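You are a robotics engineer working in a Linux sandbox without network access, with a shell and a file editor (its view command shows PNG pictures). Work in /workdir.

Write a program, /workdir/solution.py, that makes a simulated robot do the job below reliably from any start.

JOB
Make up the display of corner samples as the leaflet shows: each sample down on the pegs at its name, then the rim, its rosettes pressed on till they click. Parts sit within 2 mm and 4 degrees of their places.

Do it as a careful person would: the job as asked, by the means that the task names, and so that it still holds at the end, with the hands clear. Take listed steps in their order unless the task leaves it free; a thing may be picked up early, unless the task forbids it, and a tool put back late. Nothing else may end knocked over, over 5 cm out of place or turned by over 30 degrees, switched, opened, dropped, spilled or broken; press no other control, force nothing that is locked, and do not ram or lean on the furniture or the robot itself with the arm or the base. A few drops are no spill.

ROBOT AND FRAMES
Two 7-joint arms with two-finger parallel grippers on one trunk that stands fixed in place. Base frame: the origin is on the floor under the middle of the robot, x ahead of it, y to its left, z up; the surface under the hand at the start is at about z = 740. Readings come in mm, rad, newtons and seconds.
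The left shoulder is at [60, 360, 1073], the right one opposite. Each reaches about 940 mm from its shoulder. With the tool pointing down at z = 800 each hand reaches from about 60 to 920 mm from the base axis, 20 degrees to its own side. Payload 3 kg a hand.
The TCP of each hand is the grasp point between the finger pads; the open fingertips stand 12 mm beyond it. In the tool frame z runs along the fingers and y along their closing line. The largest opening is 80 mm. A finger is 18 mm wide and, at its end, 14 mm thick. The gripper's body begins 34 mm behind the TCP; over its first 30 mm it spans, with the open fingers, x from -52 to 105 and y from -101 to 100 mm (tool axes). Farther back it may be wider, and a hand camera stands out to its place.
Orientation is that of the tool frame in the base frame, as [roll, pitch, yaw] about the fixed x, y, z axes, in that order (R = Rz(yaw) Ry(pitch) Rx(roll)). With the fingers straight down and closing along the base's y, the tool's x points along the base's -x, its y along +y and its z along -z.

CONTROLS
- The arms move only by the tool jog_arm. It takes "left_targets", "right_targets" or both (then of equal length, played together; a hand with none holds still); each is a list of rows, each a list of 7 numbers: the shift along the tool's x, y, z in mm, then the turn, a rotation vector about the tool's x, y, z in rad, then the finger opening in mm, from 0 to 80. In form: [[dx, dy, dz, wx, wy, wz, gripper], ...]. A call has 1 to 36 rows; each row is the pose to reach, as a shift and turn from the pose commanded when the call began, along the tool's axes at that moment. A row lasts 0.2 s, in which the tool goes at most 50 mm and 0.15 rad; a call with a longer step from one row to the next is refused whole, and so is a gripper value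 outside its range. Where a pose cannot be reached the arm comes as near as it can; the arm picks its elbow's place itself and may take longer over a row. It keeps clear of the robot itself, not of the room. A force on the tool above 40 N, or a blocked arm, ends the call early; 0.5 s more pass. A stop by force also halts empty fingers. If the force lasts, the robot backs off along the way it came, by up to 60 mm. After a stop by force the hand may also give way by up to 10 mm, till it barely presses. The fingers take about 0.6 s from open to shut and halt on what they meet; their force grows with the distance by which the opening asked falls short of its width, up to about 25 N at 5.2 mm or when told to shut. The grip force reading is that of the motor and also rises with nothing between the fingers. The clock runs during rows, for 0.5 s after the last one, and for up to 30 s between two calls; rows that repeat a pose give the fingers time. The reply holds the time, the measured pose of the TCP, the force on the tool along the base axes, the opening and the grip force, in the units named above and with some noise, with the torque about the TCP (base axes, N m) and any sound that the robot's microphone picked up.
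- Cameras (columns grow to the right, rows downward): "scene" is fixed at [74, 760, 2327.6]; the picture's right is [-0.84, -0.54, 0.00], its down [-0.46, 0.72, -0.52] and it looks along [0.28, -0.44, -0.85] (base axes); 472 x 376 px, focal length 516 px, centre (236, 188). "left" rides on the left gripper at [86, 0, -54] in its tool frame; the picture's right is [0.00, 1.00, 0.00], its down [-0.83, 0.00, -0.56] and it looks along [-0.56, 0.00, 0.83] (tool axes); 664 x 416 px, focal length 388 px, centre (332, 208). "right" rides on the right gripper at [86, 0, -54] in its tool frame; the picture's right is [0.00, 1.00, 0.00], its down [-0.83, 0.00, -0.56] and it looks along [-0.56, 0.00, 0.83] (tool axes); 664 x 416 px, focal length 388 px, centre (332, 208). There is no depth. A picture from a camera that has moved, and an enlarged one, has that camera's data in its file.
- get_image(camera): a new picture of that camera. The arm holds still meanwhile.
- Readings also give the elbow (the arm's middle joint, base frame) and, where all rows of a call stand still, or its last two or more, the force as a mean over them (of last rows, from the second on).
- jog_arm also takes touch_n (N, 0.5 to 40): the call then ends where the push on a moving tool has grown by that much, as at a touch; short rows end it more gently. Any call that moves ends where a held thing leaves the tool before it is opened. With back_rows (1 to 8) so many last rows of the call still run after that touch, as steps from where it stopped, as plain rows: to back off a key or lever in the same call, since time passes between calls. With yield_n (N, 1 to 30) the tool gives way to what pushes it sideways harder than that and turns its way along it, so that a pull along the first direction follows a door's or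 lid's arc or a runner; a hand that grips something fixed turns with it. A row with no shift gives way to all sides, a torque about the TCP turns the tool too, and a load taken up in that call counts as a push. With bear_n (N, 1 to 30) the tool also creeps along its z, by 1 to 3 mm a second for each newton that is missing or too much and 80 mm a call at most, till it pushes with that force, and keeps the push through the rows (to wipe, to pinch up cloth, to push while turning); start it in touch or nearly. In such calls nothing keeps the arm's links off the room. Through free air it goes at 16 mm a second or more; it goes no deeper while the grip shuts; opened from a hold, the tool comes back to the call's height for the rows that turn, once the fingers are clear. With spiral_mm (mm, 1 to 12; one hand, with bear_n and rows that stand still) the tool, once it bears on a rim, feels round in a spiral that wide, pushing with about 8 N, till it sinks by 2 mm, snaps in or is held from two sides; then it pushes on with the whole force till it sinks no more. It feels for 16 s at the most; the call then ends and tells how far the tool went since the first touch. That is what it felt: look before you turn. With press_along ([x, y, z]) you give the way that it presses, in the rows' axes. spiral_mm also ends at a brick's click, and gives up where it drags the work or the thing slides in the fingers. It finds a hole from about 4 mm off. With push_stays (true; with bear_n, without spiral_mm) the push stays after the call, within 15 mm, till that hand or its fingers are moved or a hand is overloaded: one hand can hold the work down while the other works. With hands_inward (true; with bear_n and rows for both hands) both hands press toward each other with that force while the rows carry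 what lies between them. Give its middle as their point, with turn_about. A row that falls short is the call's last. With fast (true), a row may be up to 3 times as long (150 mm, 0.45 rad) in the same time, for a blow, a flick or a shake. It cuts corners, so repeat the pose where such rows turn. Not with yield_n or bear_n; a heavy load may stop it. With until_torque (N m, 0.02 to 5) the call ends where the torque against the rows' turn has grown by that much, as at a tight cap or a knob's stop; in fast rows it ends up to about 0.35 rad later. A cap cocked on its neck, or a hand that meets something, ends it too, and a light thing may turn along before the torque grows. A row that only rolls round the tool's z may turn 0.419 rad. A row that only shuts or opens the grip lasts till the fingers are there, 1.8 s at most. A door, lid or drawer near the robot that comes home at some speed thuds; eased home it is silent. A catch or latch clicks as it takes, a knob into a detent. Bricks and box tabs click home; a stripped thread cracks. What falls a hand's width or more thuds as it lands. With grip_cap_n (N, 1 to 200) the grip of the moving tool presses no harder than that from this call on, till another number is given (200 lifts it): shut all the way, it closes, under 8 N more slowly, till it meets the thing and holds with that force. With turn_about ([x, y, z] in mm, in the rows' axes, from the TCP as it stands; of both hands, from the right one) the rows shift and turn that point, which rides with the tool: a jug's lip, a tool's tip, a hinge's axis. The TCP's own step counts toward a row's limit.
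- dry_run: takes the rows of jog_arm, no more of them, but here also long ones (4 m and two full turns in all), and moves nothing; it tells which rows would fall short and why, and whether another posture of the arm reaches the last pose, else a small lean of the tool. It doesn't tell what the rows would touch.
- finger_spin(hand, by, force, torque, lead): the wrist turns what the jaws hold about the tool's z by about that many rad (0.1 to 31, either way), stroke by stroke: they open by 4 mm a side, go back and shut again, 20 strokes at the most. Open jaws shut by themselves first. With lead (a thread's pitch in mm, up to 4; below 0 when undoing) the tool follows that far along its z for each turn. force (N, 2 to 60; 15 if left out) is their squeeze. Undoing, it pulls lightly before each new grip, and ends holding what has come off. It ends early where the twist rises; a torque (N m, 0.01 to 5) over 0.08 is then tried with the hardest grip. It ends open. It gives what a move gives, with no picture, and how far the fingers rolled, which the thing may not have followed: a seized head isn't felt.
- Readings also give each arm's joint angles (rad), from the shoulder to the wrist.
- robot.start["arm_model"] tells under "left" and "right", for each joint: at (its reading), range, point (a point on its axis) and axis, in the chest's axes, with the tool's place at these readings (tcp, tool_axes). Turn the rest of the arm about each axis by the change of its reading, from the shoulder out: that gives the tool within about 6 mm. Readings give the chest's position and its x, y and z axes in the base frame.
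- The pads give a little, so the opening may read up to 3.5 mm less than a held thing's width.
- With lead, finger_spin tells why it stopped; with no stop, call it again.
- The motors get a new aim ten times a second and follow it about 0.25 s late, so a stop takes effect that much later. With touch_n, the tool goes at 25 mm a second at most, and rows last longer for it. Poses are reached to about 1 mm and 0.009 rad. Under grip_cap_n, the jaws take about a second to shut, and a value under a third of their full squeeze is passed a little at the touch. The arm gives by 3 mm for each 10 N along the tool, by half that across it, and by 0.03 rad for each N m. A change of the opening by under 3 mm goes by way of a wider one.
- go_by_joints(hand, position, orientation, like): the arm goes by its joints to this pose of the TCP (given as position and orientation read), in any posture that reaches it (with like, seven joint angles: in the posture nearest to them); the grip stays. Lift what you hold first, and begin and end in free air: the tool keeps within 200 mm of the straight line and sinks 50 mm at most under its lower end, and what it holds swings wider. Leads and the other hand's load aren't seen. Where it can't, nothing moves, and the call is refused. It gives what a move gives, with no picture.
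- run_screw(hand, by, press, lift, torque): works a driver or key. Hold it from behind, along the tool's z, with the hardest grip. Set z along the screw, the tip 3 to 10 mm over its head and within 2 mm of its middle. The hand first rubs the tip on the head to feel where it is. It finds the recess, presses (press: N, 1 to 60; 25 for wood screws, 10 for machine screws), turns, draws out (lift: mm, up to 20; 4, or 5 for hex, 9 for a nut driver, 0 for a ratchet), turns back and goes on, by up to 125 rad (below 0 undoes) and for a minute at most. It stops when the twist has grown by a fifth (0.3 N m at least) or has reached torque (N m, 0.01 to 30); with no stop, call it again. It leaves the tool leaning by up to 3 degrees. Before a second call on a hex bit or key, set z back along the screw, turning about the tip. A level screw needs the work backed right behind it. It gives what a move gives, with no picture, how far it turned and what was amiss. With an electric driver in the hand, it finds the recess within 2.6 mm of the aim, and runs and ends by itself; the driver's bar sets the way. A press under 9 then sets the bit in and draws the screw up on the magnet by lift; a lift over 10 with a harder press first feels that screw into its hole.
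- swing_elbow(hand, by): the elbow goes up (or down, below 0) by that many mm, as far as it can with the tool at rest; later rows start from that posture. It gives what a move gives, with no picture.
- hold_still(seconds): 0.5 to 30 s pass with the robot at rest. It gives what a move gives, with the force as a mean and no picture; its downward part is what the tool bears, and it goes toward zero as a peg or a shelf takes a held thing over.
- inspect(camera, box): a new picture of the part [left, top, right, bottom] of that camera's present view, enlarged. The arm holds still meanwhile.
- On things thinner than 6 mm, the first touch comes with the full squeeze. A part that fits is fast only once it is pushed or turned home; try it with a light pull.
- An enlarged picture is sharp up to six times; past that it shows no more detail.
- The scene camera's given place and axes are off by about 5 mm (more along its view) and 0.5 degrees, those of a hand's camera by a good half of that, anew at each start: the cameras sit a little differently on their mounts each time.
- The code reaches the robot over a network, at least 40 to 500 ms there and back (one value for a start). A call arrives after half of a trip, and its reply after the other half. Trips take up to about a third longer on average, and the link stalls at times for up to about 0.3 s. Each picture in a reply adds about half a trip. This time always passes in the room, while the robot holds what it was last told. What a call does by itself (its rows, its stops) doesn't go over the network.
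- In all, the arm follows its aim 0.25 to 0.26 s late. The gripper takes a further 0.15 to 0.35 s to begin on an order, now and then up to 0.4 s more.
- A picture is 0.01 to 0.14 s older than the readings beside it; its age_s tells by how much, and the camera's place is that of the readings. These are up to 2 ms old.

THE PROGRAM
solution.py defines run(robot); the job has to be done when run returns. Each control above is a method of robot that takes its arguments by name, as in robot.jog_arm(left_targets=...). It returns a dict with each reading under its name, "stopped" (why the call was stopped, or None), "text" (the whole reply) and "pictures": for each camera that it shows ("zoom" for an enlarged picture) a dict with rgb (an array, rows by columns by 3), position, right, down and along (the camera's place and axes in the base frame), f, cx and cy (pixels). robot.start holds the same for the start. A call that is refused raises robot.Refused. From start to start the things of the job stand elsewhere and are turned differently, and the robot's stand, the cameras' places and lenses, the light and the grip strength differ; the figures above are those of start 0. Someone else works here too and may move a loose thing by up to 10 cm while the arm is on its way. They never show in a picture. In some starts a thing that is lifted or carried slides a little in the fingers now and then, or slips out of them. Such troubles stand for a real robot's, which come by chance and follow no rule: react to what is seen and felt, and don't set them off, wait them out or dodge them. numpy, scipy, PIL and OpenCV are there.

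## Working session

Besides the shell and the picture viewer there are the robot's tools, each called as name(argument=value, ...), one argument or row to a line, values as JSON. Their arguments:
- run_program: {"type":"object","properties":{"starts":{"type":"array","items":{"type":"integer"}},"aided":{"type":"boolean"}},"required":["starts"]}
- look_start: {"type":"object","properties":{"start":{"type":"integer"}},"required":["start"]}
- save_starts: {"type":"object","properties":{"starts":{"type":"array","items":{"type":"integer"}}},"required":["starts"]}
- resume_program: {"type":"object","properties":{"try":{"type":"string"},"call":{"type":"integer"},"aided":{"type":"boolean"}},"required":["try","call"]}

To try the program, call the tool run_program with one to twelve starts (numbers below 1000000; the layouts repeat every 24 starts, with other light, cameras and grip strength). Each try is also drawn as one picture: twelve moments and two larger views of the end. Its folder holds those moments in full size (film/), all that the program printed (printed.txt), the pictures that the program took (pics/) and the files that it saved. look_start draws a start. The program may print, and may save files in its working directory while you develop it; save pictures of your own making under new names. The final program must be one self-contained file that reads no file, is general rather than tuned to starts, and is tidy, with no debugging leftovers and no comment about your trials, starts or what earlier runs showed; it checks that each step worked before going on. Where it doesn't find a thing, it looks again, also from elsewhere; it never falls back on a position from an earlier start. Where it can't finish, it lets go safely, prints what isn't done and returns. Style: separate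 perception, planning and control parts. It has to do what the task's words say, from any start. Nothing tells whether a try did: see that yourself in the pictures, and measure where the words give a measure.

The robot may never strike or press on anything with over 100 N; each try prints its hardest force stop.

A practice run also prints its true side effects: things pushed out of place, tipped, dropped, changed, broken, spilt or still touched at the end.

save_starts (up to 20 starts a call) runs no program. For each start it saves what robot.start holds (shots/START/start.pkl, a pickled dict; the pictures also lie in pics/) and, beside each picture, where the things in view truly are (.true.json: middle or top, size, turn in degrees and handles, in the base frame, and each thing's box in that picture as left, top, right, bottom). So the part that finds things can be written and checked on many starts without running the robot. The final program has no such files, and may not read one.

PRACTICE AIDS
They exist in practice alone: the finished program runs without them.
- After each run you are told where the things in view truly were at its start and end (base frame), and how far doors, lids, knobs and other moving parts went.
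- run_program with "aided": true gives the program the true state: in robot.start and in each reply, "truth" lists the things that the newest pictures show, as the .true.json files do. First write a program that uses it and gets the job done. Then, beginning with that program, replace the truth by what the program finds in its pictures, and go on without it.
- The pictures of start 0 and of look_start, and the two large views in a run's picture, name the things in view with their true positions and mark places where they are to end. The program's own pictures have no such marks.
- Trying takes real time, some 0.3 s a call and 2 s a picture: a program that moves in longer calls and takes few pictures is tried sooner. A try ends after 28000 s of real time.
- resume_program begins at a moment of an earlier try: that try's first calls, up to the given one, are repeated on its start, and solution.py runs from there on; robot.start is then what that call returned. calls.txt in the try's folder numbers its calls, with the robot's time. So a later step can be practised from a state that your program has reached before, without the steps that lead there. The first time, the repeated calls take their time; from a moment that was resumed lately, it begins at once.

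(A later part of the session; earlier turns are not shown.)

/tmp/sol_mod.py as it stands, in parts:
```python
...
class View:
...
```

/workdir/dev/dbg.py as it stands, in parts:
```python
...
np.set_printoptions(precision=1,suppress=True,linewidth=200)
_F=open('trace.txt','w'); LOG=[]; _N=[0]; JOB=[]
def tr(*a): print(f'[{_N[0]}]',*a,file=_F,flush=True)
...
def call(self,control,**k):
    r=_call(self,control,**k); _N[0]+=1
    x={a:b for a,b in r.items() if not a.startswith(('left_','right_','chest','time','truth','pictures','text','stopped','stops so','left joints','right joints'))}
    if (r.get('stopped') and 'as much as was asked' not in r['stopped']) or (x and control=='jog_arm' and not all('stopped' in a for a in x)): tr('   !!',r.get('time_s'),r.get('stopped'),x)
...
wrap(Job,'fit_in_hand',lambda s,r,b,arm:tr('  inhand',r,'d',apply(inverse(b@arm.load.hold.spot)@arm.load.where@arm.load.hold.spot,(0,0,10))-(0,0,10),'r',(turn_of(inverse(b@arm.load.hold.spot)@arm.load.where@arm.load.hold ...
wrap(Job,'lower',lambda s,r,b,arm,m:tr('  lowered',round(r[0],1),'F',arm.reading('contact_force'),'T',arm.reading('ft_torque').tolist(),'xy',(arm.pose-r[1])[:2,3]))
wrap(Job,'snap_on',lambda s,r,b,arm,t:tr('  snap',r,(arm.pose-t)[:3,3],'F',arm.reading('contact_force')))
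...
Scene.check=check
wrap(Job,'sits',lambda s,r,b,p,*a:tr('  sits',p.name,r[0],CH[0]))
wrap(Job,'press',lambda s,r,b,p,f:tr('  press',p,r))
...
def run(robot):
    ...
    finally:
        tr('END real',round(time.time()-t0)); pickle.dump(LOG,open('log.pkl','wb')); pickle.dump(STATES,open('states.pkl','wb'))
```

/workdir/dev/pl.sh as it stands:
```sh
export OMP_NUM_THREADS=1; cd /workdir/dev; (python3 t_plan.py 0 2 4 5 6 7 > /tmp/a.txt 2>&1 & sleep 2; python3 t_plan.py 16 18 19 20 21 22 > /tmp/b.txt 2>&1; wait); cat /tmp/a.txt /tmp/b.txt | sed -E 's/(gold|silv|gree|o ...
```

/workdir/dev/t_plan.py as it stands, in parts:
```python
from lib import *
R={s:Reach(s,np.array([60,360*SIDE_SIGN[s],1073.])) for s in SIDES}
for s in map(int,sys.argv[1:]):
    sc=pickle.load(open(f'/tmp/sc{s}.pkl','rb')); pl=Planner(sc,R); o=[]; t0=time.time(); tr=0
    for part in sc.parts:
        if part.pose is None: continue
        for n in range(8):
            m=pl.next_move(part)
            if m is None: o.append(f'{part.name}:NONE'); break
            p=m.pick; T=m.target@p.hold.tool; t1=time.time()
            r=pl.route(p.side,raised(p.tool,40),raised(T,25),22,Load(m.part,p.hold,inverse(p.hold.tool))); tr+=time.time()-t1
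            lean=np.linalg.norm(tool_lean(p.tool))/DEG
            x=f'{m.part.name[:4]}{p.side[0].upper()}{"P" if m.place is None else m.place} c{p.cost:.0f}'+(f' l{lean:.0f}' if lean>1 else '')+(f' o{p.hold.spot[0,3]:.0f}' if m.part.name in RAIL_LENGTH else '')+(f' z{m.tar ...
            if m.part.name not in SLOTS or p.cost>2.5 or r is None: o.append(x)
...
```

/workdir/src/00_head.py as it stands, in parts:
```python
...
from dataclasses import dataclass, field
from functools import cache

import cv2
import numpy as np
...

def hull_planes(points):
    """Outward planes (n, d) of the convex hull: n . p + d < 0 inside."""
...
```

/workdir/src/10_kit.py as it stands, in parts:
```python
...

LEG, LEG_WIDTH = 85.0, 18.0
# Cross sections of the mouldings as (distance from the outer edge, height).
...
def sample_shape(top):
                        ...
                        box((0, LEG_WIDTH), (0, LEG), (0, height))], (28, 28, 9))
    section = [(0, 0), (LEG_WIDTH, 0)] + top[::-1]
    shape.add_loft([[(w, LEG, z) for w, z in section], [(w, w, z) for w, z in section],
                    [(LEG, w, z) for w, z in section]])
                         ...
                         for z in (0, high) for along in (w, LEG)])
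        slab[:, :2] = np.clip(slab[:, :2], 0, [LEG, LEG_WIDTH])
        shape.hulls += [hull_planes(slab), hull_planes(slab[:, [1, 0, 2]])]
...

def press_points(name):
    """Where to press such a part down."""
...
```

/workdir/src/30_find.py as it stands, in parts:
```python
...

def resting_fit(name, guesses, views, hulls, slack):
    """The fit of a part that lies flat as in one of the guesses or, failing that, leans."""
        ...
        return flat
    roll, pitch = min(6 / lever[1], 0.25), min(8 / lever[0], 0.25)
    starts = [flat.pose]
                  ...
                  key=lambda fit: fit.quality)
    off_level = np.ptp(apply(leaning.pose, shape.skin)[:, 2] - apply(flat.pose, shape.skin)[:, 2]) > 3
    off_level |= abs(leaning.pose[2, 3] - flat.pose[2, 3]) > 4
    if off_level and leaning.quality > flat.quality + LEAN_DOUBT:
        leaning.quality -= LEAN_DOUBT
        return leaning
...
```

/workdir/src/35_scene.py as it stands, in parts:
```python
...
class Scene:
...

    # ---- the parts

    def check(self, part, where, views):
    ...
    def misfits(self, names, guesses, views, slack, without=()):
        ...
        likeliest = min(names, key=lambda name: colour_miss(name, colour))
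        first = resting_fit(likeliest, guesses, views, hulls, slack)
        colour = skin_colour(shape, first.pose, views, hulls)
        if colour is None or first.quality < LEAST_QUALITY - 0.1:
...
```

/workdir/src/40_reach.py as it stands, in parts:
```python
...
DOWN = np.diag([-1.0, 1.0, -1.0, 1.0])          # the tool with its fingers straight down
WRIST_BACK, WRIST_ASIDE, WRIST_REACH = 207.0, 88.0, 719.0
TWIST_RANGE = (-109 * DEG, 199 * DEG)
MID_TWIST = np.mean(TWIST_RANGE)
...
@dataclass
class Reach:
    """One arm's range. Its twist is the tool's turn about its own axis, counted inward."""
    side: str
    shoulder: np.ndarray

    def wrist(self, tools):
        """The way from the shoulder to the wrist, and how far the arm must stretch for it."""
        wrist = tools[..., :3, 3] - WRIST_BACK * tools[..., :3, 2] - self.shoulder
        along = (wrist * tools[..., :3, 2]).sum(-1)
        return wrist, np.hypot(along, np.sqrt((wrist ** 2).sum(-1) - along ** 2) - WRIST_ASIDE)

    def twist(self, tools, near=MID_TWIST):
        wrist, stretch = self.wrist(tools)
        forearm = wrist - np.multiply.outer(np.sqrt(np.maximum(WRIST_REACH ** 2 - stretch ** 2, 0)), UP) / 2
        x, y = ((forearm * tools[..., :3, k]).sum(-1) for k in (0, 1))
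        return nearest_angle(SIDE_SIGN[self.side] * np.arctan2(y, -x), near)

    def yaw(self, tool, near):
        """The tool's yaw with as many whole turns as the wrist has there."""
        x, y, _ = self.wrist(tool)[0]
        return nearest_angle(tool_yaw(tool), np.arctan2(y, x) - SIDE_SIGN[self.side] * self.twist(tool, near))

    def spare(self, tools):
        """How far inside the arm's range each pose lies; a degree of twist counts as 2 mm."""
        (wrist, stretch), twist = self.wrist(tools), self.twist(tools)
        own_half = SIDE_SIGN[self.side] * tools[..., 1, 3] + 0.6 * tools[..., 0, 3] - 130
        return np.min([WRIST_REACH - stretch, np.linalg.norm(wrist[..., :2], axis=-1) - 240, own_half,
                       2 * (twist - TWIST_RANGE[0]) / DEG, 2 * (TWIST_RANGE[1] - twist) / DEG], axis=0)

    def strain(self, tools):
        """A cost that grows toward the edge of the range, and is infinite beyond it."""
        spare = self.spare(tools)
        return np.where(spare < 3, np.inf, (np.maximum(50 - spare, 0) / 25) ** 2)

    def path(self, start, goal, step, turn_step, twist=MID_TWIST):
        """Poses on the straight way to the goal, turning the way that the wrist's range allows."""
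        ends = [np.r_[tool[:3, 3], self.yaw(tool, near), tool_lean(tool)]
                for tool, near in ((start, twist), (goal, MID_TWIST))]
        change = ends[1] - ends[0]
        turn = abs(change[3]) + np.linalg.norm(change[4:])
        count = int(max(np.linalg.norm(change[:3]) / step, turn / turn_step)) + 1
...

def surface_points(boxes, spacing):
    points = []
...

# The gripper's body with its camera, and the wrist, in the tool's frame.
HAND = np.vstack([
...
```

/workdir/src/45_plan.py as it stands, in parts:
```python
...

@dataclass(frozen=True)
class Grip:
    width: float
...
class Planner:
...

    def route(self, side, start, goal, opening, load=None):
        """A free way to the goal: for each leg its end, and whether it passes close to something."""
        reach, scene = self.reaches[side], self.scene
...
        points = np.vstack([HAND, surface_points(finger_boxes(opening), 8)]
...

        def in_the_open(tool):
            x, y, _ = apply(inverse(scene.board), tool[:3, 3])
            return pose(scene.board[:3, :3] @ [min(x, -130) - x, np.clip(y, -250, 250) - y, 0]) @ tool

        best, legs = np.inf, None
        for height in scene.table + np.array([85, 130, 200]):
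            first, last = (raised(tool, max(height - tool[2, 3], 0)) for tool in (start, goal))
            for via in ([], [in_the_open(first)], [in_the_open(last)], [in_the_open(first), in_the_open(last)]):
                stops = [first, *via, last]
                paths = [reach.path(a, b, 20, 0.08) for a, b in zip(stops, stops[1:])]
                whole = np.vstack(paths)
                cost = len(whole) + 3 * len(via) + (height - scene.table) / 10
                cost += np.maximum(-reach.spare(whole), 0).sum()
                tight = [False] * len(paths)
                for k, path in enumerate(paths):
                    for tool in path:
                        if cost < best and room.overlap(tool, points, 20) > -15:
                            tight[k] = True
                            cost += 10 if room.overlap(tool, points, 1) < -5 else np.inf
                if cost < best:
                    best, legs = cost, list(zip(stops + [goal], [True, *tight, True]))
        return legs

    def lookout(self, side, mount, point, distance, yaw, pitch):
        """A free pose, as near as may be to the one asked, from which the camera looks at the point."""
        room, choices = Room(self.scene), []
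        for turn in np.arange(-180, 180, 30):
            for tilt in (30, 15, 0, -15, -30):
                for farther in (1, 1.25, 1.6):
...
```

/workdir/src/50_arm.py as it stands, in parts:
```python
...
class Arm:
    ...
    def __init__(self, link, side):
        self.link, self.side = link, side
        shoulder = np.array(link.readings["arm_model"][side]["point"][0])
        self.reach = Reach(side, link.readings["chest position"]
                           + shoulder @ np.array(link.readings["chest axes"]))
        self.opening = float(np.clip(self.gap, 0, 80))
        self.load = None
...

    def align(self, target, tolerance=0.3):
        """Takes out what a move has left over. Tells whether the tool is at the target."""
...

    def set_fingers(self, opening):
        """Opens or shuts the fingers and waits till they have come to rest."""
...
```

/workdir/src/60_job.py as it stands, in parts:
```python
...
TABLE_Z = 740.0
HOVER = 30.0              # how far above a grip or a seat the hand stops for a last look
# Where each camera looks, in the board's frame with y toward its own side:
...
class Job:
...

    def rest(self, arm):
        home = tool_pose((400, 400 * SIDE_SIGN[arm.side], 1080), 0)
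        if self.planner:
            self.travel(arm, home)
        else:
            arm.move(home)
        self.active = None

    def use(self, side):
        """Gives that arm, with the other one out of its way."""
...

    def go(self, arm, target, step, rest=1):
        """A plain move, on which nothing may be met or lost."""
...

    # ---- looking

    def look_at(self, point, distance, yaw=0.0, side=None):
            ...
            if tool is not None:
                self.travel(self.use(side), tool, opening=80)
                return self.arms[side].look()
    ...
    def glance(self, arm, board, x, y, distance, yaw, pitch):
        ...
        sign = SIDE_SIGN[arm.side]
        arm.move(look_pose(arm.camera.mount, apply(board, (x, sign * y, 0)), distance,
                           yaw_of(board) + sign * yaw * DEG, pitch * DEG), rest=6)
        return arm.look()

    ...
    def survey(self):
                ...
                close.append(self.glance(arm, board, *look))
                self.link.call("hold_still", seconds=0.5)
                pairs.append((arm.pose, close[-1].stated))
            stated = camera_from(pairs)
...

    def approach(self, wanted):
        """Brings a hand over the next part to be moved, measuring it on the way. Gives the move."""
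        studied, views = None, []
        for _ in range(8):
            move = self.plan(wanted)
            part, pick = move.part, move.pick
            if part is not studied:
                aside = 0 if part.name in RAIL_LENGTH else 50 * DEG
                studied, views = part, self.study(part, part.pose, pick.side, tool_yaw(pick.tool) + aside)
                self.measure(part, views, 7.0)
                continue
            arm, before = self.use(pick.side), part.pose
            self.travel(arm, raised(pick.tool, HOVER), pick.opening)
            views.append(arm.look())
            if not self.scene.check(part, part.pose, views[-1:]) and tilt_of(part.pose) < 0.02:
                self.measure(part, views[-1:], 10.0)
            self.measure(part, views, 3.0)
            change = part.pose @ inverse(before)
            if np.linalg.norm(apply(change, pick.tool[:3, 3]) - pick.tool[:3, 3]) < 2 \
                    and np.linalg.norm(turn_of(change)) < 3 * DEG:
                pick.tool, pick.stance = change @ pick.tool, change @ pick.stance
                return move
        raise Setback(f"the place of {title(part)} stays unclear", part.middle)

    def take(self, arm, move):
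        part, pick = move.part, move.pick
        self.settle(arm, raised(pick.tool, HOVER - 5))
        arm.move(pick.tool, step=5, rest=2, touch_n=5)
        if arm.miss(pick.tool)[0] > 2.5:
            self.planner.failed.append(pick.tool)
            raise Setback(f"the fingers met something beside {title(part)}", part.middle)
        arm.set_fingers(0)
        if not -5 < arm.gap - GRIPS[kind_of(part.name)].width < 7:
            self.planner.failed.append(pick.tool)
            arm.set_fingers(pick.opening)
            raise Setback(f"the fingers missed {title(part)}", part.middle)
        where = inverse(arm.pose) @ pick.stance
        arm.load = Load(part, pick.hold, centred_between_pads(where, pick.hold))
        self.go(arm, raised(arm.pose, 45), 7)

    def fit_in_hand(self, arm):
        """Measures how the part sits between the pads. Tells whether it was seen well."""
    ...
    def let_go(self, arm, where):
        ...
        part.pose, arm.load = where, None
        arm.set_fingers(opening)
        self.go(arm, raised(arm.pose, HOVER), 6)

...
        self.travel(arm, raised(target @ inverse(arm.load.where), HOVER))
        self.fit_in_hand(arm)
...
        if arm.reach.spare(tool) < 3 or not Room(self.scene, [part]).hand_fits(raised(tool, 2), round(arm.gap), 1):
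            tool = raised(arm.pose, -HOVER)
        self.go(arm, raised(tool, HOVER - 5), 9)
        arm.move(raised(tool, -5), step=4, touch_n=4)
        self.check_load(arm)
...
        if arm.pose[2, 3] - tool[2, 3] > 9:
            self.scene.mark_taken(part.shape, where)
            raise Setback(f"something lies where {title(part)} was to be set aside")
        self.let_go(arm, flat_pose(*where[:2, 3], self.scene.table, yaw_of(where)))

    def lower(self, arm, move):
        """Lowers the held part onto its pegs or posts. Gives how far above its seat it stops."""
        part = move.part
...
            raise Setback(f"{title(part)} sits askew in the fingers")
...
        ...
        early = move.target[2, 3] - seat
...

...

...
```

```bash
cd /workdir
cat > /tmp/e1.py <<'EOF'
import sys; sys.path.insert(0,'/workdir/dev')
from ed import *
# ---- kit: the mouldings are a little narrower than their nominal width
sub('10_kit.py','''    section = [(0, 0), (LEG_WIDTH, 0)] + top[::-1]
''','''    top = [(np.interp(w, (0, LEG_WIDTH), (LEG_BEVEL, LEG_WIDTH - LEG_BEVEL)), z) for w, z in top]
    section = [(LEG_BEVEL, 0), (LEG_WIDTH - LEG_BEVEL, 0)] + top[::-1]
''')
sub('10_kit.py','LEG, LEG_WIDTH = 85.0, 18.0','LEG, LEG_WIDTH, LEG_BEVEL = 85.0, 18.0, 0.2')
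sub('10_kit.py','np.clip(slab[:, :2], 0, [LEG, LEG_WIDTH])','np.clip(slab[:, :2], LEG_BEVEL, [LEG, LEG_WIDTH - LEG_BEVEL])')
sub('10_kit.py','''def press_points(name):''','''def holes_of(name):
    """Where such a part takes its pegs or posts."""
    if name in RAIL_LENGTH:
        return [(sign * (RAIL_LENGTH[name] - RAIL_WIDTH) / 2, 0, 0) for sign in (1, -1)]
    return [(0, 0, 0)] if name == "rosette" else [(PEG_AT, 9, 0), (9, PEG_AT, 0)]


def press_points(name):''')
# ---- leaning
between('30_find.py','def resting_fit','    roll, pitch = min','''def resting_fit(name, guesses, views, hulls, slack, lies_evenly):
    """The fit of a part that lies flat as in one of the guesses or, failing that, leans.

    lies_evenly tells of a flat pose whether there is nothing about for the part to lean on.
    """
    shape = SHAPES[name]
    lever = np.abs(shape.points - shape.middle).max(0)
    turn = 0 if name == "rosette" else min(slack / lever[0], 0.15)
    fits = [fit_shape(shape, guess, views, [slack, slack, 0, 0, 0, turn], hulls) for guess in guesses]
    flat = max(fits, key=lambda fit: fit.quality)
    if flat.quality > (LEAST_QUALITY if name == "rosette" or lies_evenly(flat.pose) else 0.8):
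        return flat
''')
between('30_find.py','    off_level = np.ptp','        leaning.quality -= LEAN','''    underside = apply(leaning.pose, shape.skin * [1, 1, 0])[:, 2]
    lowest = min(guess[2, 3] for guess in guesses if tilt_of(guess) < 0.01)
    off_level = np.ptp(underside) > 3 or underside.min() > flat.pose[2, 3] + 4
    propped = underside.max() > lowest + 4.5
    if off_level and propped and leaning.quality > flat.quality + LEAN_DOUBT:
''')
sub('35_scene.py','''        first = resting_fit(likeliest, guesses, views, hulls, slack)
''','''        first = resting_fit(likeliest, guesses, views, hulls, slack,
                            lambda where: self.lies_evenly(shape, where, without))
''')
sub('35_scene.py','''    # ---- the parts
''','''    def lies_evenly(self, shape, where, without):
        """Whether the table or a tray has been seen all round that pose, and no other part lies there."""
        rim = np.vstack([surface_points([b * [1, 1, 0, 1, 1, 0] + [0, 0, 0, 5, 5, 0]], 5) for b in shape.boxes])
        floor = self.floor[tuple(self.cells(apply(where, rim)))]
        floor = floor[np.isfinite(floor)]
        return (tilt_of(where) < 0.01 and len(floor) > len(rim) / 5
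                and np.mean(abs(self.table + floor - where[2, 3]) < 2) > 0.9
                and not any(covered_share(shape, where, part.shape, part.pose) for part in self.known(without)))

    # ---- the parts
''')
s=open('/workdir/src/40_reach.py').read(); i=s.index('def surface_points'); j=s.index("# The gripper's body")
sp=s[i:j]; open('/workdir/src/40_reach.py','w').write(s[:i]+s[j:])
sub('00_head.py','def hull_planes(',sp+'def hull_planes(')
# ---- kinematics
between('40_reach.py','@dataclass\nclass Reach','    def wrist','''class Reach:
    """One arm's joints and range. Its twist is the tool's turn about its own axis, counted inward."""

    def __init__(self, side, readings):
        model = readings["arm_model"][side]
        chest, tool = np.eye(4), np.eye(4)
        chest[:3] = np.c_[np.transpose(readings["chest axes"]), readings["chest position"]]
        tool[:3] = np.c_[np.transpose(model["tool_axes"]), model["tcp"]]
        self.side, self.tool = side, chest @ tool
        self.at, self.limits = np.array(model["at"]), np.transpose(model["range"])
        self.points, self.axes = apply(chest, model["point"]), unit(model["axis"] @ chest[:3, :3].T)
        self.shoulder = self.points[0]

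    def links(self, joints):
        """How each link stands at these joint angles, from where the model has it."""
        turns = (pose(point, axis * angle) @ pose(-point)
                 for point, axis, angle in zip(self.points, self.axes, joints - self.at))
        return list(accumulate(turns, np.matmul))

    def joints_for(self, tool):
        """The joint angles for that pose, with the elbow on top and the forearm hardly rolled."""
        x, y, _ = self.wrist(tool)[0]
        joints = np.array([np.arctan2(y, x) * self.axes[0, 2], 0.4, 0, 1.9, 0, 0.8, -self.twist(tool)])
        pull = np.diag([0, 0, 20, 0, 3, 0, 0])
        for _ in range(10):
            links = self.links(joints)
            now = links[-1] @ self.tool
            axes = np.array([link[:3, :3] @ axis for link, axis in zip(links, self.axes)])
            levers = now[:3, 3] - [apply(link, point) for link, point in zip(links, self.points)]
            rates = np.vstack([np.cross(axes, levers).T, 200 * axes.T, pull, 5 * np.eye(7)])
            miss = np.r_[(tool - now)[:3, 3], 200 * turn_of(tool @ inverse(now)), -pull @ joints, np.zeros(7)]
            joints = np.clip(joints + np.clip(np.linalg.lstsq(rates, miss)[0], -0.4, 0.4), *self.limits)
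        return joints

    def swing(self, start, goal):
        """The tool's poses while the joints turn evenly from the one set of angles to the other."""
        count = int(np.abs((goal - start) * [25, 25, 15, 20, 12, 12, 8]).max()) + 2
        return [self.links(joints)[-1] @ self.tool for joints in np.linspace(start, goal, count)]

''')
sub('40_reach.py','np.linalg.norm(wrist[..., :2], axis=-1) - 240, own_half,','(np.linalg.norm(wrist[..., :2], axis=-1) - 240) / 2, own_half,')
sub('00_head.py','from functools import cache\n','from functools import cache\nfrom itertools import accumulate\n')
# ---- routes
between('45_plan.py','    def route(self','    def lookout','''    def route(self, side, start, goal, opening, load=None):
        """A free way to the goal: for each leg its end, and whether the arm may swing there by its joints."""
        reach, scene = self.reaches[side], self.scene
        room = Room(scene, [load.part] if load else [])
        points = np.vstack([HAND, surface_points(finger_boxes(opening), 8)]
                           + ([apply(load.where, surface_points(load.part.shape.boxes, 10))] if load else []))

        def in_the_open(tool):
            x, y, _ = apply(inverse(scene.board), tool[:3, 3])
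            return pose(scene.board[:3, :3] @ [min(x, -130) - x, np.clip(y, -250, 250) - y, 0]) @ tool

        def leg(a, b):
            """Its cost, and whether it is a swing."""
            line = reach.path(a, b, 20, 0.08)
            if len(line) > 2 and all(room.overlap(tool, points, 20) < -12
                                     for tool in reach.swing(reach.joints_for(a), reach.joints_for(b))):
                return len(line) + 8 + 10 * max(-reach.spare(b), 0), True
            if any(room.overlap(tool, points, 1) > -4 for tool in line):
                return np.inf, False
            return 5 * len(line) + np.maximum(-reach.spare(np.array(line)), 0).sum(), False

        best, legs = np.inf, None
        for height in scene.table + np.array([0, 85, 130, 200]):
            first, last = (raised(tool, max(height - tool[2, 3], 0)) for tool in (start, goal))
            climb = sum(6 + rise / 10 for rise in (first[2, 3] - start[2, 3], last[2, 3] - goal[2, 3]) if rise)
            for via in ([], [in_the_open(first)], [in_the_open(last)], [in_the_open(first), in_the_open(last)]):
                stops = [first, *via, last]
                least = sum(len(reach.path(a, b, 20, 0.08)) + 4 for a, b in zip(stops, stops[1:]))
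                if climb + least + 4 < best:
                    costs, swings = zip(*map(leg, stops, stops[1:]))
                    if climb + sum(costs) < best:
                        best, legs = climb + sum(costs), list(zip([*stops, goal], [False, *swings, False]))
        return legs

''')
# ---- arm
between('50_arm.py','        shoulder = np.array','        self.opening = float(np.clip','        self.reach = Reach(side, link.readings)\n')
between('50_arm.py','    def align(','    def set_fingers','''    def swing(self, target):
        """Goes to the target by the joints, which brings the elbow back on top. Gives the last reply."""
        try:
            return self.link.call("go_by_joints", hand=self.side, position=target[:3, 3].tolist(),
                                  orientation=Rotation.from_matrix(target[:3, :3]).as_euler("xyz").tolist(),
                                  like=self.reach.joints_for(target).tolist())
        except self.link.robot.Refused:
            return self.move(target, step=25)

    def lower(self, depth, touch):
        """Goes straight down, slowly at the end, till the push reaches touch."""
        depths = np.r_[np.arange(5, depth - 6, 5), np.arange(depth, max(depth - 8, 0), -2)[::-1], depth]
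        return self.jog([raised(self.pose, -d) for d in depths], touch_n=touch)

    def align(self, target, points, tolerance):
        """Corrects the tool's pose till these points on it stand over their places. Gives what is left."""
        for attempt in range(6):
            miss = np.linalg.norm((apply(self.pose, points) - apply(target, points)) * [1, 1, 0.3], axis=1).max()
            if miss < tolerance * (1 + 0.15 * attempt) or attempt == 5:
                return miss
            if self.move(target, step=10, rest=2)["stopped"]:
                return np.inf

''')
# ---- job
between('60_job.py','    def rest(','    def use','''    def rest(self, arm):
        home = tool_pose((400, 380 * SIDE_SIGN[arm.side], 1060), 0)
        if self.planner:
            self.travel(arm, home)
        else:
            arm.swing(home)
        self.active = None

''')
between('60_job.py','    def go(self','    # ---- looking','''    def check_move(self, arm, reply):
        """Makes sure that nothing was met or lost on a move."""
        self.check_load(arm)
        if reply["stopped"]:
            raise Setback(f"the {arm.side} arm was stopped: {reply['stopped']}")

    def lift(self, arm, height):
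        self.check_move(arm, arm.move(raised(arm.pose, height), step=10, rest=2))

    def travel(self, arm, goal, opening=None):
        """Goes to the goal by a free route."""
        legs = self.planner.route(arm.side, arm.pose, goal, max(arm.gap, opening or 0), arm.load)
        if legs is None:
            raise Setback(f"the {arm.side} arm finds no free way")
        for end, swing in legs:
            shift, turn = arm.miss(end)
            if shift > 2 or turn > 0.02:
                self.check_move(arm, arm.swing(end) if swing else arm.move(end, step=14, rest=3))
        if opening is not None and opening != arm.opening:
            arm.set_fingers(opening)

    def settle(self, arm, target, points, tolerance):
        """Brings the tool to a pose close by, so that these points on it are within the tolerance."""
        miss = arm.align(target, points, tolerance)
        self.check_load(arm)
        if miss > 3:
            raise Setback(f"the {arm.side} arm can't take up its pose")

''')
sub('60_job.py','self.travel(self.use(side), tool, opening=80)','self.travel(self.use(side), tool)')
sub('60_job.py','''        arm.move(look_pose(arm.camera.mount, apply(board, (x, sign * y, 0)), distance,
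                           yaw_of(board) + sign * yaw * DEG, pitch * DEG), rest=6)
''','''        arm.swing(look_pose(arm.camera.mount, apply(board, (x, sign * y, 0)), distance,
                            yaw_of(board) + sign * yaw * DEG, pitch * DEG))
        self.link.call("hold_still", seconds=0.5)
''')
sub('60_job.py','''                self.link.call("hold_still", seconds=0.5)
                pairs''','''                self.link.call("hold_still", seconds=0.5)
                pairs''')
between('60_job.py','    def approach(','    def fit_in_hand','''    def approach(self, wanted):
        """Brings a hand over the next part to be moved, measuring it on the way. Gives the move."""
        studied, doubtful, views = None, None, []
        for _ in range(8):
            move = self.plan(wanted)
            part, pick = move.part, move.pick
            if part is not studied and (part is doubtful or part.name not in SLOTS or tilt_of(part.pose) > 0.02):
                aside = 0 if part.name in RAIL_LENGTH else 50 * DEG
                studied, views = part, self.study(part, part.pose, pick.side, tool_yaw(pick.tool) + aside)
                self.measure(part, views, 7.0)
                continue
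            arm, before = self.use(pick.side), part.pose
            self.travel(arm, raised(pick.tool, HOVER), pick.opening)
            view = arm.look()
            if not self.scene.check(part, part.pose, [view]):
                if part is not studied:
                    doubtful = part
                    continue
                self.measure(part, [view], 10.0)
                views = views if part.name in RAIL_LENGTH and tilt_of(before) > 0.02 else []
            self.measure(part, [view, *views] if part is studied else [view], 3.0)
            change = part.pose @ inverse(before)
            if np.linalg.norm(apply(change, pick.tool[:3, 3]) - pick.tool[:3, 3]) < 2.5 \\
                    and np.linalg.norm(turn_of(change)) < 3 * DEG:
                pick.tool, pick.stance = change @ pick.tool, change @ pick.stance
                return move
            studied, doubtful = None, part
        raise Setback(f"the place of {title(part)} stays unclear", part.middle)

    def take(self, arm, move):
        part, pick = move.part, move.pick
        tight = pick.opening - GRIPS[kind_of(part.name)].width < 10
        self.settle(arm, raised(pick.tool, 24), [(0, 0, 0)], 0.6 if tight else 1.2)
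        arm.lower(arm.pose[2, 3] - pick.tool[2, 3], touch=5)
        if arm.miss(pick.tool)[0] > 3:
            self.planner.failed.append(pick.tool)
            raise Setback(f"the fingers met something beside {title(part)}", part.middle)
        arm.set_fingers(0)
        if not -5 < arm.gap - GRIPS[kind_of(part.name)].width < 7:
            self.planner.failed.append(pick.tool)
            arm.set_fingers(pick.opening)
            raise Setback(f"the fingers missed {title(part)}", part.middle)
        where = inverse(arm.pose) @ pick.stance
        arm.load = Load(part, pick.hold, centred_between_pads(where, pick.hold))
        self.lift(arm, self.scene.table + CARRY_HEIGHT - part.pose[2, 3])

''')
sub('60_job.py','HOVER = 30.0              # how far above a grip or a seat the hand stops for a last look','''HOVER = 42.0              # how far above a grip or a seat the hand stops for a last look
CARRY_HEIGHT = 58.0       # of a part's underside over the table''')
sub('60_job.py','''        arm.set_fingers(opening)
        self.go(arm, raised(arm.pose, HOVER), 6)
''','''        arm.set_fingers(opening)
        self.lift(arm, self.scene.table + CARRY_HEIGHT - min(where[2, 3], self.scene.board[2, 3]))
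''')
between('60_job.py','    def set_aside(','    def snap_on','''    def set_aside(self, arm, target):
        part = arm.load.part
        self.travel(arm, raised(target @ inverse(arm.load.where), CARRY_HEIGHT))
        self.fit_in_hand(arm)
        tool = target @ inverse(arm.load.where)
        if arm.reach.spare(tool) < 3 or not Room(self.scene, [part]).hand_fits(raised(tool, 2), round(arm.gap), 1):
            tool = raised(arm.pose, -CARRY_HEIGHT)
        self.check_move(arm, arm.move(raised(tool, 24), step=12))
        arm.lower(arm.pose[2, 3] - tool[2, 3] + 1, touch=4)
        self.check_load(arm)
        where = arm.pose @ arm.load.where
        if arm.pose[2, 3] - tool[2, 3] > 9:
            self.scene.mark_taken(part.shape, where)
            raise Setback(f"something lies where {title(part)} was to be set aside")
        self.let_go(arm, flat_pose(*where[:2, 3], self.scene.table, yaw_of(where)))

    def lower(self, arm, move):
        """Lowers the held part onto its pegs or posts. Gives how far above its seat it stops."""
        part = move.part
        self.travel(arm, raised(move.target @ inverse(arm.load.where), HOVER))
        if not self.fit_in_hand(arm):
            raise Setback(f"{title(part)} sits askew in the fingers")
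        tool = move.target @ inverse(arm.load.where)
        if np.linalg.norm(turn_of(inverse(tool) @ move.target @ move.pick.hold.tool)) > 8 * DEG:
            raise Setback(f"{title(part)} has turned in the fingers")
        seat = self.scene.board[2, 3] + seats_of(part.name)[move.place][2, 3]
        early = move.target[2, 3] - seat
        self.settle(arm, raised(tool, PIN_HEIGHT[kind_of(part.name)] + 4 - early),
                    apply(arm.load.where, holes_of(part.name)), 0.55)
        arm.lower(arm.pose[2, 3] - tool[2, 3] + (early < 2), touch=5)
        self.check_load(arm)
        return arm.pose[2, 3] - tool[2, 3] + early, tool

''')
sub('60_job.py','''        reply = arm.move(raised(tool, -7), step=1, touch_n=24)''','''        reply = arm.move(raised(arm.pose, tool[2, 3] - 7 - arm.pose[2, 3]), step=1, touch_n=24)''')
sub('60_job.py','self.go(arm, raised(arm.pose, 20), 6)','self.lift(arm, 20)')
between('60_job.py','        self.travel(arm, raised(tool, 20), opening=0)','    def secure','''        self.travel(arm, raised(tool, HOVER), opening=0)
        self.settle(arm, raised(tool, 16), [(0, 0, TIP_BEYOND)], 1.0)
        reply = arm.move(raised(arm.pose, -17 - 0.35 * force), step=1.5, touch_n=force)
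        self.lift(arm, HOVER)
        return reply.get("heard", "")

    def sits(self, part, seat, views):
        """Whether the views show the part down in that seat."""
        fit = views and self.scene.check(part, seat, views)
        corners = np.vstack([box_corners(b) for b in part.shape.boxes])
        return bool(fit) and fit.quality > LEAST_QUALITY and np.linalg.norm(
            apply(fit.pose, corners) - apply(seat, corners), axis=1).max() < 1.8

''')
sub('60_job.py','''        for attempt in range(3):
            part.pose, part.place = seat, None
            down, views = self.sits(part, seat, side)
            if down:
''','''        if part.name not in RAIL_LENGTH and self.sits(part, seat, [self.arms[side].look()]):
            part.place = place
            return
        for attempt in range(3):
            part.pose = seat
            views = self.study(part, seat, side, tool_yaw(self.arms[side].pose))
            if self.sits(part, seat, views):
''')
sub('60_job.py','''self.go(arm, raised(arm.pose, self.scene.table + 75 - arm.pose[2, 3]), 6)''','''self.lift(arm, self.scene.table + 75 - arm.pose[2, 3])''')
sub('60_job.py','''        self.survey()
        self.find_missing()
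''','''        self.survey()
''')
f='/workdir/dev/dbg.py'; s=open(f).read()
s=s.replace("wrap(Job,'sits',lambda s,r,b,p,*a:tr('  sits',p.name,r[0],CH[0]))","wrap(Job,'sits',lambda s,r,b,p,*a:tr('  sits',p.name,r,CH[0]))\nwrap(Arm,'align',lambda s,r,b,*a:AL.append((_N[0]-b,round(float(r),2))),lambda s,*a:_N[0]); AL=[]")
s=s.replace("'xy',(arm.pose-r[1])[:2,3]))","'xy',(arm.pose-r[1])[:2,3],'al',AL[-1]))")
s=s.replace("    r=_call(self,control,**k); _N[0]+=1\n","""    t0=time.time()
    try: r=_call(self,control,**k)
    except Exception as e: _N[0]+=1; tr('   !! refused',control,e,k if control!='jog_arm' else ''); raise
    _N[0]+=1; TC[0]+=time.time()-t0
    if 'time_s' in r and 'left_position' in r: print(_N[0],r['time_s'],control,r.get('stopped'),*[(s,r[s+'_position'],r[s+'_joint angles'],r[s+'_contact_force'],r[s+'_finger_gap']) for s in SIDES if s+'_targets' in k or k.get('hand')==s],r.get('heard',''),file=_G,flush=True)
""").replace("_F=open(","TC=[0]; _G=open('moves.txt','w'); _F=open(")
s=s.replace("'stops so','left joints','right joints'))}","'stops so','left joints','right joints','hardest'))}")
s=s.replace("tr('END real',round(time.time()-t0))","tr('END real',round(time.time()-t0),'in calls',round(TC[0]),'cpu',round(time.process_time()))")
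open(f,'w').write(s)
f='/workdir/dev/t_plan.py'; s=open(f).read()
s=s.replace("R={s:Reach(s,np.array([60,360*SIDE_SIGN[s],1073.])) for s in SIDES}","ST=pickle.load(open('/workdir/shots/0/start.pkl','rb')); R={s:Reach(s,ST) for s in SIDES}")
s=s.replace("raised(p.tool,40),raised(T,25)","raised(p.tool,47),raised(T,58 if m.place is None else 42)").replace("f' v{len(r)-3}' if len(r)>3 else ''","' '+''.join('S' if w else 'j' for _,w in r[1:-1]) if len(r)>3 or not r[1][1] else ''")
open(f,'w').write(s)
EOF
python3 /tmp/e1.py && dev/mk.sh dev/dbg.py && grep -n "self.go(" src/*.py; cat > /tmp/t1.py <<'EOF'
import sys; sys.path.insert(0,'/workdir/dev')
from lib import *
ST=pickle.load(open('/workdir/shots/0/start.pkl','rb')); R={s:Reach(s,ST) for s in SIDES}
rng=np.random.default_rng(0); bad=0; n=0; t0=time.time(); Q=[]
for k in range(1500):
    s=SIDES[k%2]; T=tool_pose((rng.uniform(280,930),rng.uniform(-600,500),rng.uniform(755,950)),rng.uniform(-3.2,3.2),np.r_[rng.normal(0,.2,2),0])
    if R[s].spare(T)<3: continue
    q=R[s].joints_for(T); e=inverse(T)@R[s].links(q)[-1]@R[s].tool; n+=1; Q.append(q)
    if np.linalg.norm(e[:3,3])>3 or np.linalg.norm(turn_of(e))>.02:
        bad+=1
        if bad<8: print(s,T[:3,3],R[s].spare(T).round(),q,e[:3,3],turn_of(e))
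print(n,bad,(time.time()-t0)/n,np.percentile(Q,[1,99],axis=0))
b=flat_pose(655,-65,754,0); mount=camera_from([(tool_of(ST,'right'),stated_camera(ST['pictures']['right']))]).mount
for s in SIDES:
    g=SIDE_SIGN[s]; H=tool_pose((400,380*g,1060),0)
    P=[H]+[look_pose(mount,apply(b,(x,g*y,0)),d,g*yaw*DEG,p*DEG) for x,y,d,yaw,p in CALIBRATION_LOOKS+SURVEY_LOOKS]+[H]
    for a,c in zip(P,P[1:]):
        W=np.array(R[s].swing(R[s].joints_for(a),R[s].joints_for(c))); pts=np.vstack([apply(w,np.vstack([HAND,finger_points(80)])) for w in W])
        print(s[0],c[:3,3].round(),round(R[s].spare(c)),'minz',pts[:,2].min().round(),'y',pts[:,1].min().round(),'leafgap',(857+(pts[:,2]-740)*.577-pts[:,0])[pts[:,2]<1010].min(initial=999).round())
EOF
cd dev; OMP_NUM_THREADS=1 python3 /tmp/t1.py
```

```text
left [306.33 205.21 874.8 ] 22.0 [ 0.57 -0.36 -0.01  3.04  0.29  0.39 -2.72] [ 18.17  17.15 -15.54] [-0.03  0.04  0.01]
left [544.23 400.95 763.4 ] 26.0 [-0.25  0.54  0.03  2.55 -0.42 -0.33  2.08] [-0.    0.05  0.02] [ 0.   -0.    0.18]
right [ 286.47 -198.45  770.33] 4.0 [ 0.8   0.26 -0.    3.04  0.28 -0.36 -0.45] [-32.95  -1.04  -7.08] [-0.   -0.06  0.01]
right [ 384.79 -210.95  757.32] 32.0 [ 0.46  0.33 -0.    2.65  1.81  0.36 -3.65] [ 0.08 -0.07 -0.11] [-0.   -0.    0.43]
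right [ 302.2  -453.41  917.39] 23.0 [-0.46 -0.58 -0.    3.04  0.27  0.82 -1.86] [-0.39 -4.02 -4.03] [ 0.01  0.   -0.  ]
left [488.18 404.39 871.73] 27.0 [ 0.07  0.1  -0.02  2.56  2.16  0.05 -3.65] [ 0.32  0.03 -0.31] [ 0.01 -0.   -1.02]
right [ 287.73 -542.36  759.52] 5.0 [-0.83  0.39  0.    3.04 -0.25 -0.5  -1.06] [-1.09 -3.75  0.12] [ 0.01 -0.   -0.  ]
658 24 0.0031431369868455323 [[-0.56 -0.5  -0.02  0.75 -1.27 -0.26 -3.62]
 [ 0.97  1.24  0.02  3.04  1.79  1.46  1.9 ]]
l [ 583.   45. 1085.] 102 minz 1048.0 y -57.0 leafgap 999.0
l [618. -43. 873.] 56 minz 861.0 y -134.0 leafgap 254.0
l [640. -27. 915.] 59 minz 861.0 y -187.0 leafgap 235.0
l [623. -10. 856.] 134 minz 845.0 y -185.0 leafgap 227.0
l [ 364.   85. 1061.] 113 minz 845.0 y -111.0 leafgap 229.0
l [ 604.  315. 1061.] 144 minz 1047.0 y -17.0 leafgap 999.0
l [751. 265. 972.] 100 minz 961.0 y 163.0 leafgap 224.0
l [ 400.  380. 1060.] 50 minz 961.0 y 163.0 leafgap 224.0
r [ 583. -175. 1085.] 149 minz 1048.0 y -482.0 leafgap 999.0
r [617. -88. 873.] 76 minz 861.0 y -277.0 leafgap 254.0
r [ 640. -103.  915.] 134 minz 861.0 y -188.0 leafgap 235.0
r [ 623. -120.  856.] 144 minz 845.0 y -222.0 leafgap 229.0
r [ 364. -215. 1061.] 81 minz 845.0 y -317.0 leafgap 229.0
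r [ 604. -445. 1061.] 140 minz 1047.0 y -547.0 leafgap 999.0
r [ 751. -395.  972.] 106 minz 961.0 y -547.0 leafgap 224.0
r [ 400. -380. 1060.] 50 minz 961.0 y -497.0 leafgap 224.0
```

```bash
cd /workdir && cat > /tmp/e1.py <<'EOF'
import sys; sys.path.insert(0,'/workdir/dev')
from ed import *
between('40_reach.py','    def wrist(self','    def strain','''    def wrist(self, tools):
        """The way from the shoulder to the last joint."""
        return tools[..., :3, 3] - WRIST_BACK * tools[..., :3, 2] - self.shoulder

    def posture(self, tools, near=MID_TWIST):
        """How far the arm must stretch for each pose, how far its forearm must roll, and its twist."""
        wrist, along = self.wrist(tools), tools[..., :3, 2]
        aside = unit(np.cross(along, wrist))
        outward = np.cross(aside, along)
        centre = wrist - WRIST_ASIDE * outward
        stretch = np.linalg.norm(centre, axis=-1)
        corner = np.arccos(np.minimum((stretch ** 2 + FOREARM ** 2 - UPPER_ARM ** 2) / (2 * stretch * FOREARM), 1))
        slope = (np.arcsin(centre[..., 2] / stretch) - corner - FOREARM_BEND)[..., None]
        forearm = unit(centre * [1, 1, 0]) * np.cos(slope) + UP * np.sin(slope)
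        ahead, across = (forearm * outward).sum(-1), (forearm * aside).sum(-1)
        roll = np.arctan2(across * np.sign(ahead), abs(ahead) + 0.03)
        x, y = ((outward * tools[..., :3, k]).sum(-1) for k in (0, 1))
        return stretch, roll, nearest_angle(SIDE_SIGN[self.side] * (np.arctan2(y, -x) - roll), near)

    def twist(self, tools, near=MID_TWIST):
        return self.posture(tools, near)[2]

    def yaw(self, tool, near):
        """The tool's yaw with as many whole turns as the wrist has there."""
        x, y, _ = self.wrist(tool)
        return nearest_angle(tool_yaw(tool), np.arctan2(y, x) - SIDE_SIGN[self.side] * self.twist(tool, near))

    def spare(self, tools):
        """How far inside the arm's range each pose lies; a degree at the wrist counts as 2 mm."""
        stretch, roll, twist = self.posture(tools)
        own_half = SIDE_SIGN[self.side] * tools[..., 1, 3] + 0.6 * tools[..., 0, 3] - 130
        angles = np.min([twist - TWIST_RANGE[0], TWIST_RANGE[1] - twist, MOST_ROLL - abs(roll)], axis=0)
        return np.min([UPPER_ARM + FOREARM - stretch, (stretch - LEAST_STRETCH) / 2, own_half, 2 * angles / DEG], axis=0)

''')
sub('40_reach.py','x, y, _ = self.wrist(tool)[0]','x, y, _ = self.wrist(tool)')
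sub('40_reach.py','WRIST_BACK, WRIST_ASIDE, WRIST_REACH = 207.0, 88.0, 719.0\n','''UPPER_ARM, FOREARM, FOREARM_BEND, WRIST_ASIDE, WRIST_BACK = 326.5, 392.5, 12 * DEG, 88.0, 207.0
LEAST_STRETCH, MOST_ROLL = 205.0, 75 * DEG
''')
sub('40_reach.py','TWIST_RANGE = (-109 * DEG, 199 * DEG)','TWIST_RANGE = (-114 * DEG, 204 * DEG)')
s=open('/tmp/t1.py').read(); s=s[:s.index('b=flat_pose')]
s=s.replace('Q.append(q)','Q.append(np.r_[q,(R[s].twist(T)+q[6])/DEG])'); open('/tmp/t2.py','w').write(s)
EOF
python3 /tmp/e1.py; cd dev;  OMP_NUM_THREADS=1 python3 /tmp/t2.py; ls /tmp/sc*.pkl | wc -l
```

```text
left [390.55  34.92 859.5 ] 17.0 [ 0.72  0.14 -0.01  2.6  -0.83  0.23 -3.65] [ 0.   -0.03 -0.04] [-0.    0.   -0.02]
left [510.98 101.16 886.77] 37.0 [ 0.5   0.19  0.01  2.41 -2.07  0.36  2.08] [-0.22 -0.2  -0.17] [-0.01  0.01  0.79]
right [ 450.21 -586.69  849.19] 7.0 [-0.55  0.15 -0.    2.59 -1.08  0.34 -3.65] [ 0.01  0.02 -0.03] [0.   0.   0.14]
right [ 384.79 -210.95  757.32] 21.0 [ 0.46  0.33 -0.    2.65  1.81  0.36 -3.65] [ 0.08 -0.07 -0.11] [-0.   -0.    0.43]
left [501.21 385.17 771.72] 6.0 [0.01 0.38 0.01 2.53 0.85 0.19 2.08] [ 0.02 -0.   -0.03] [ 0.   -0.    0.11]
right [ 503.86 -117.73  833.28] 21.0 [ 0.59  0.31  0.01  2.41  1.39  0.15 -3.65] [ 0.12 -0.07 -0.1 ] [-0.   -0.    0.38]
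right [ 430.46 -461.99  796.65] 6.0 [-0.18  0.23 -0.01  2.64 -1.16  0.56 -3.65] [ 0.01  0.02 -0.04] [0.   0.   0.07]
637 8 0.0032035297651305866 [[ -0.51  -0.43  -0.02   0.75  -1.11  -0.17  -3.59 -68.55]
 [  0.97   1.24   0.02   2.99   1.15   1.46   1.92  31.87]]
12
```

```bash
cd /workdir/dev && cat >> /tmp/t2.py <<'EOF'
rng=np.random.default_rng(1)
for k in range(14):
    s=SIDES[k%2]; T=tool_pose((rng.uniform(450,850),rng.uniform(-300,300),780),rng.uniform(-1,1),np.r_[rng.normal(0,.2,2),0])
    q=R[s].joints_for(T); st,ro,tw=R[s].posture(T); print(s[0],round(float(st)),'roll',round(ro/DEG),'q5',round(q[4]/DEG),'q6',round(q[5]/DEG),'tw',round(tw/DEG),round(-q[6]/DEG))
EOF
OMP_NUM_THREADS=1 python3 /tmp/t2.py | tail -14
```

```text
l 552 roll -15 q5 22 q6 46 tw 54 52
r 705 roll 2 q5 6 q6 60 tw -51 -51
l 668 roll 1 q5 -1 q6 44 tw -7 -7
r 507 roll -15 q5 -19 q6 29 tw -44 -43
l 718 roll 9 q5 -35 q6 54 tw -59 -57
r 702 roll 1 q5 4 q6 60 tw -52 -52
l 514 roll 13 q5 -18 q6 52 tw -83 -82
r 473 roll 4 q5 5 q6 24 tw -42 -43
l 693 roll -5 q5 12 q6 52 tw 14 14
r 714 roll 4 q5 12 q6 69 tw -73 -74
l 825 roll -2 q5 11 q6 111 tw -67 -73
r 871 roll -3 q5 -17 q6 130 tw -1 -3
l 386 roll -43 q5 45 q6 16 tw -9 -19
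r 625 roll -8 q5 -12 q6 61 tw -19 -18
```

```bash
cd /workdir && sed -i 's/205.0, 75 \* DEG/205.0, 50 * DEG/' src/40_reach.py && cd dev && OMP_NUM_THREADS=1 python3 /tmp/t2.py | tail -17 | head -3; time ./pl.sh
```

```text
608 0 0.0033149668260624536 [[ -0.47  -0.44  -0.02   0.75  -0.82  -0.17  -3.5  -12.07]
 [  0.97   1.25   0.02   2.99   0.74   1.47   1.89  14.35]]
l 552 roll -15 q5 22 q6 46 tw 54 52bash: ./pl.sh: Permission denied

real	0m0.000s
user	0m0.000s
sys	0m0.000s
```

```bash
cd /workdir/dev && time bash pl.sh
```

```text
0 8 2 longR1 c2 o21 z0t0s100, longR0 c1 l10 o-25 z8t4s41 SS, roseL0 c2 l20, roseR3 c9 l38
2 7 2 shorL1 c6 o65, longR1 c1 o66 z0t0s78 jS, longR0 c1 l10 o-70 z8t8s33 SS, roseL2 c10 l38, roseR3 c5 l32
4 7 2 walnRP c5 l20, whitRP c9 l26, shorLP c0 l5 o0, shorL1 c1 o-65 SS, longR1 c0 o21 z0t0s100 jS, longR0 c1 l10 o-70 z8t0s27 SS, 
5 9 2 redR0 c3 l10, whitRP c11 l32, shorLP c0 l4 o0, longR1 c0 o21 z0t0s100, longRP c0 l17 o0 jS, longR0 c0 o-25 z8t4s46, roseR1 c5 l26, 
6 7 1 shorLP c3 o-90, longRP c19 l23 o-150 j, longL1 c0 o-21 z0t0s100, longR0 c1 l10 o-25 z8t0s29 SS, roseR1 c5 l26, rosette:NONE
7 8 2 longR1 c0 o21 z0t0s100, longRP c1 l7 o21 jS, longR0 c0 o-25 z0t0s45 SS, roseL0 c2 l20, roseR1 c4 l26, roseR3 c8 l26
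16 10 2 longR1 c0 o21 z0t0s100, longRP c10 l12 o-116 jS, longR0 c0 o-25 z8t4s46, rosette:NONE, roseR1 c3 l20, roseRP c11 l26 j, 
18 7 1 redL0 c6 l20, shorL0 c5 o0, longR1 c0 o21 z0t0s100, longR0 c0 o-25 z8t4s46 SS, roseR1 c4 l20, rosette:NONE
19 7 1 shorL1 c1 o-65 SS, longR1 c0 o21 z0t0s100, longRP c1 l4 o45 jS, longL0 c1 o-66 z8t4s34, roseL2 c2 l20
20 7 1 shorLP c6 l12 o0, longR1 c2 o21 z0t0s100, longR0 c1 l10 o-70 z8t4s39 SS, rosette:NONE, rosette:NONE, roseR1 c2 l20, 
21 8 1 redL0 c5 l20, shorLP c0 l13 o0, longR1 c0 o21 z0t0s100, longRP c1 l4 o-45 jS, longR0 c1 l10 o70 z8t8s4, roseL0 c5 l26, roseR1 c8 l32, roseR3 c2 l20
22 6 1 shorL1 c1 o-65 SS, longR1 c3 o-116 z0t0s100 jS, longR0 c3 o-116 z0t0s14, roseR1 c4 l20, roseL2 c9 l20
real	0m48.282s
user	1m28.554s
sys	0m2.934s
```

```bash
cd /workdir && dev/mk.sh dev/dbg.py && cd dev && head -1 ../runs/019_start1/trace.txt | cut -c80-400; cat > /tmp/t1.py <<'EOF'
import sys; sys.path.insert(0,'/workdir/dev')
from lib import *
V=views('019_start1')
ims=[V[i].rgb.astype(np.uint8)[::-1,::-1] for i in (7,14,6,13)]
save(np.vstack([np.hstack([ims[1],ims[0]]),np.hstack([ims[3],ims[2]])]))
EOF
python3 /tmp/t1.py
```

```text
ls [-600] missing ['rosette'] [('rosette', array([ 880.4, -313. ,  746. ]), 0), ('rosette', array([ 921.7, -391.3,  746. ]), 0), ('rosette', array([851. , 168.9, 746. ]), 0)]
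```

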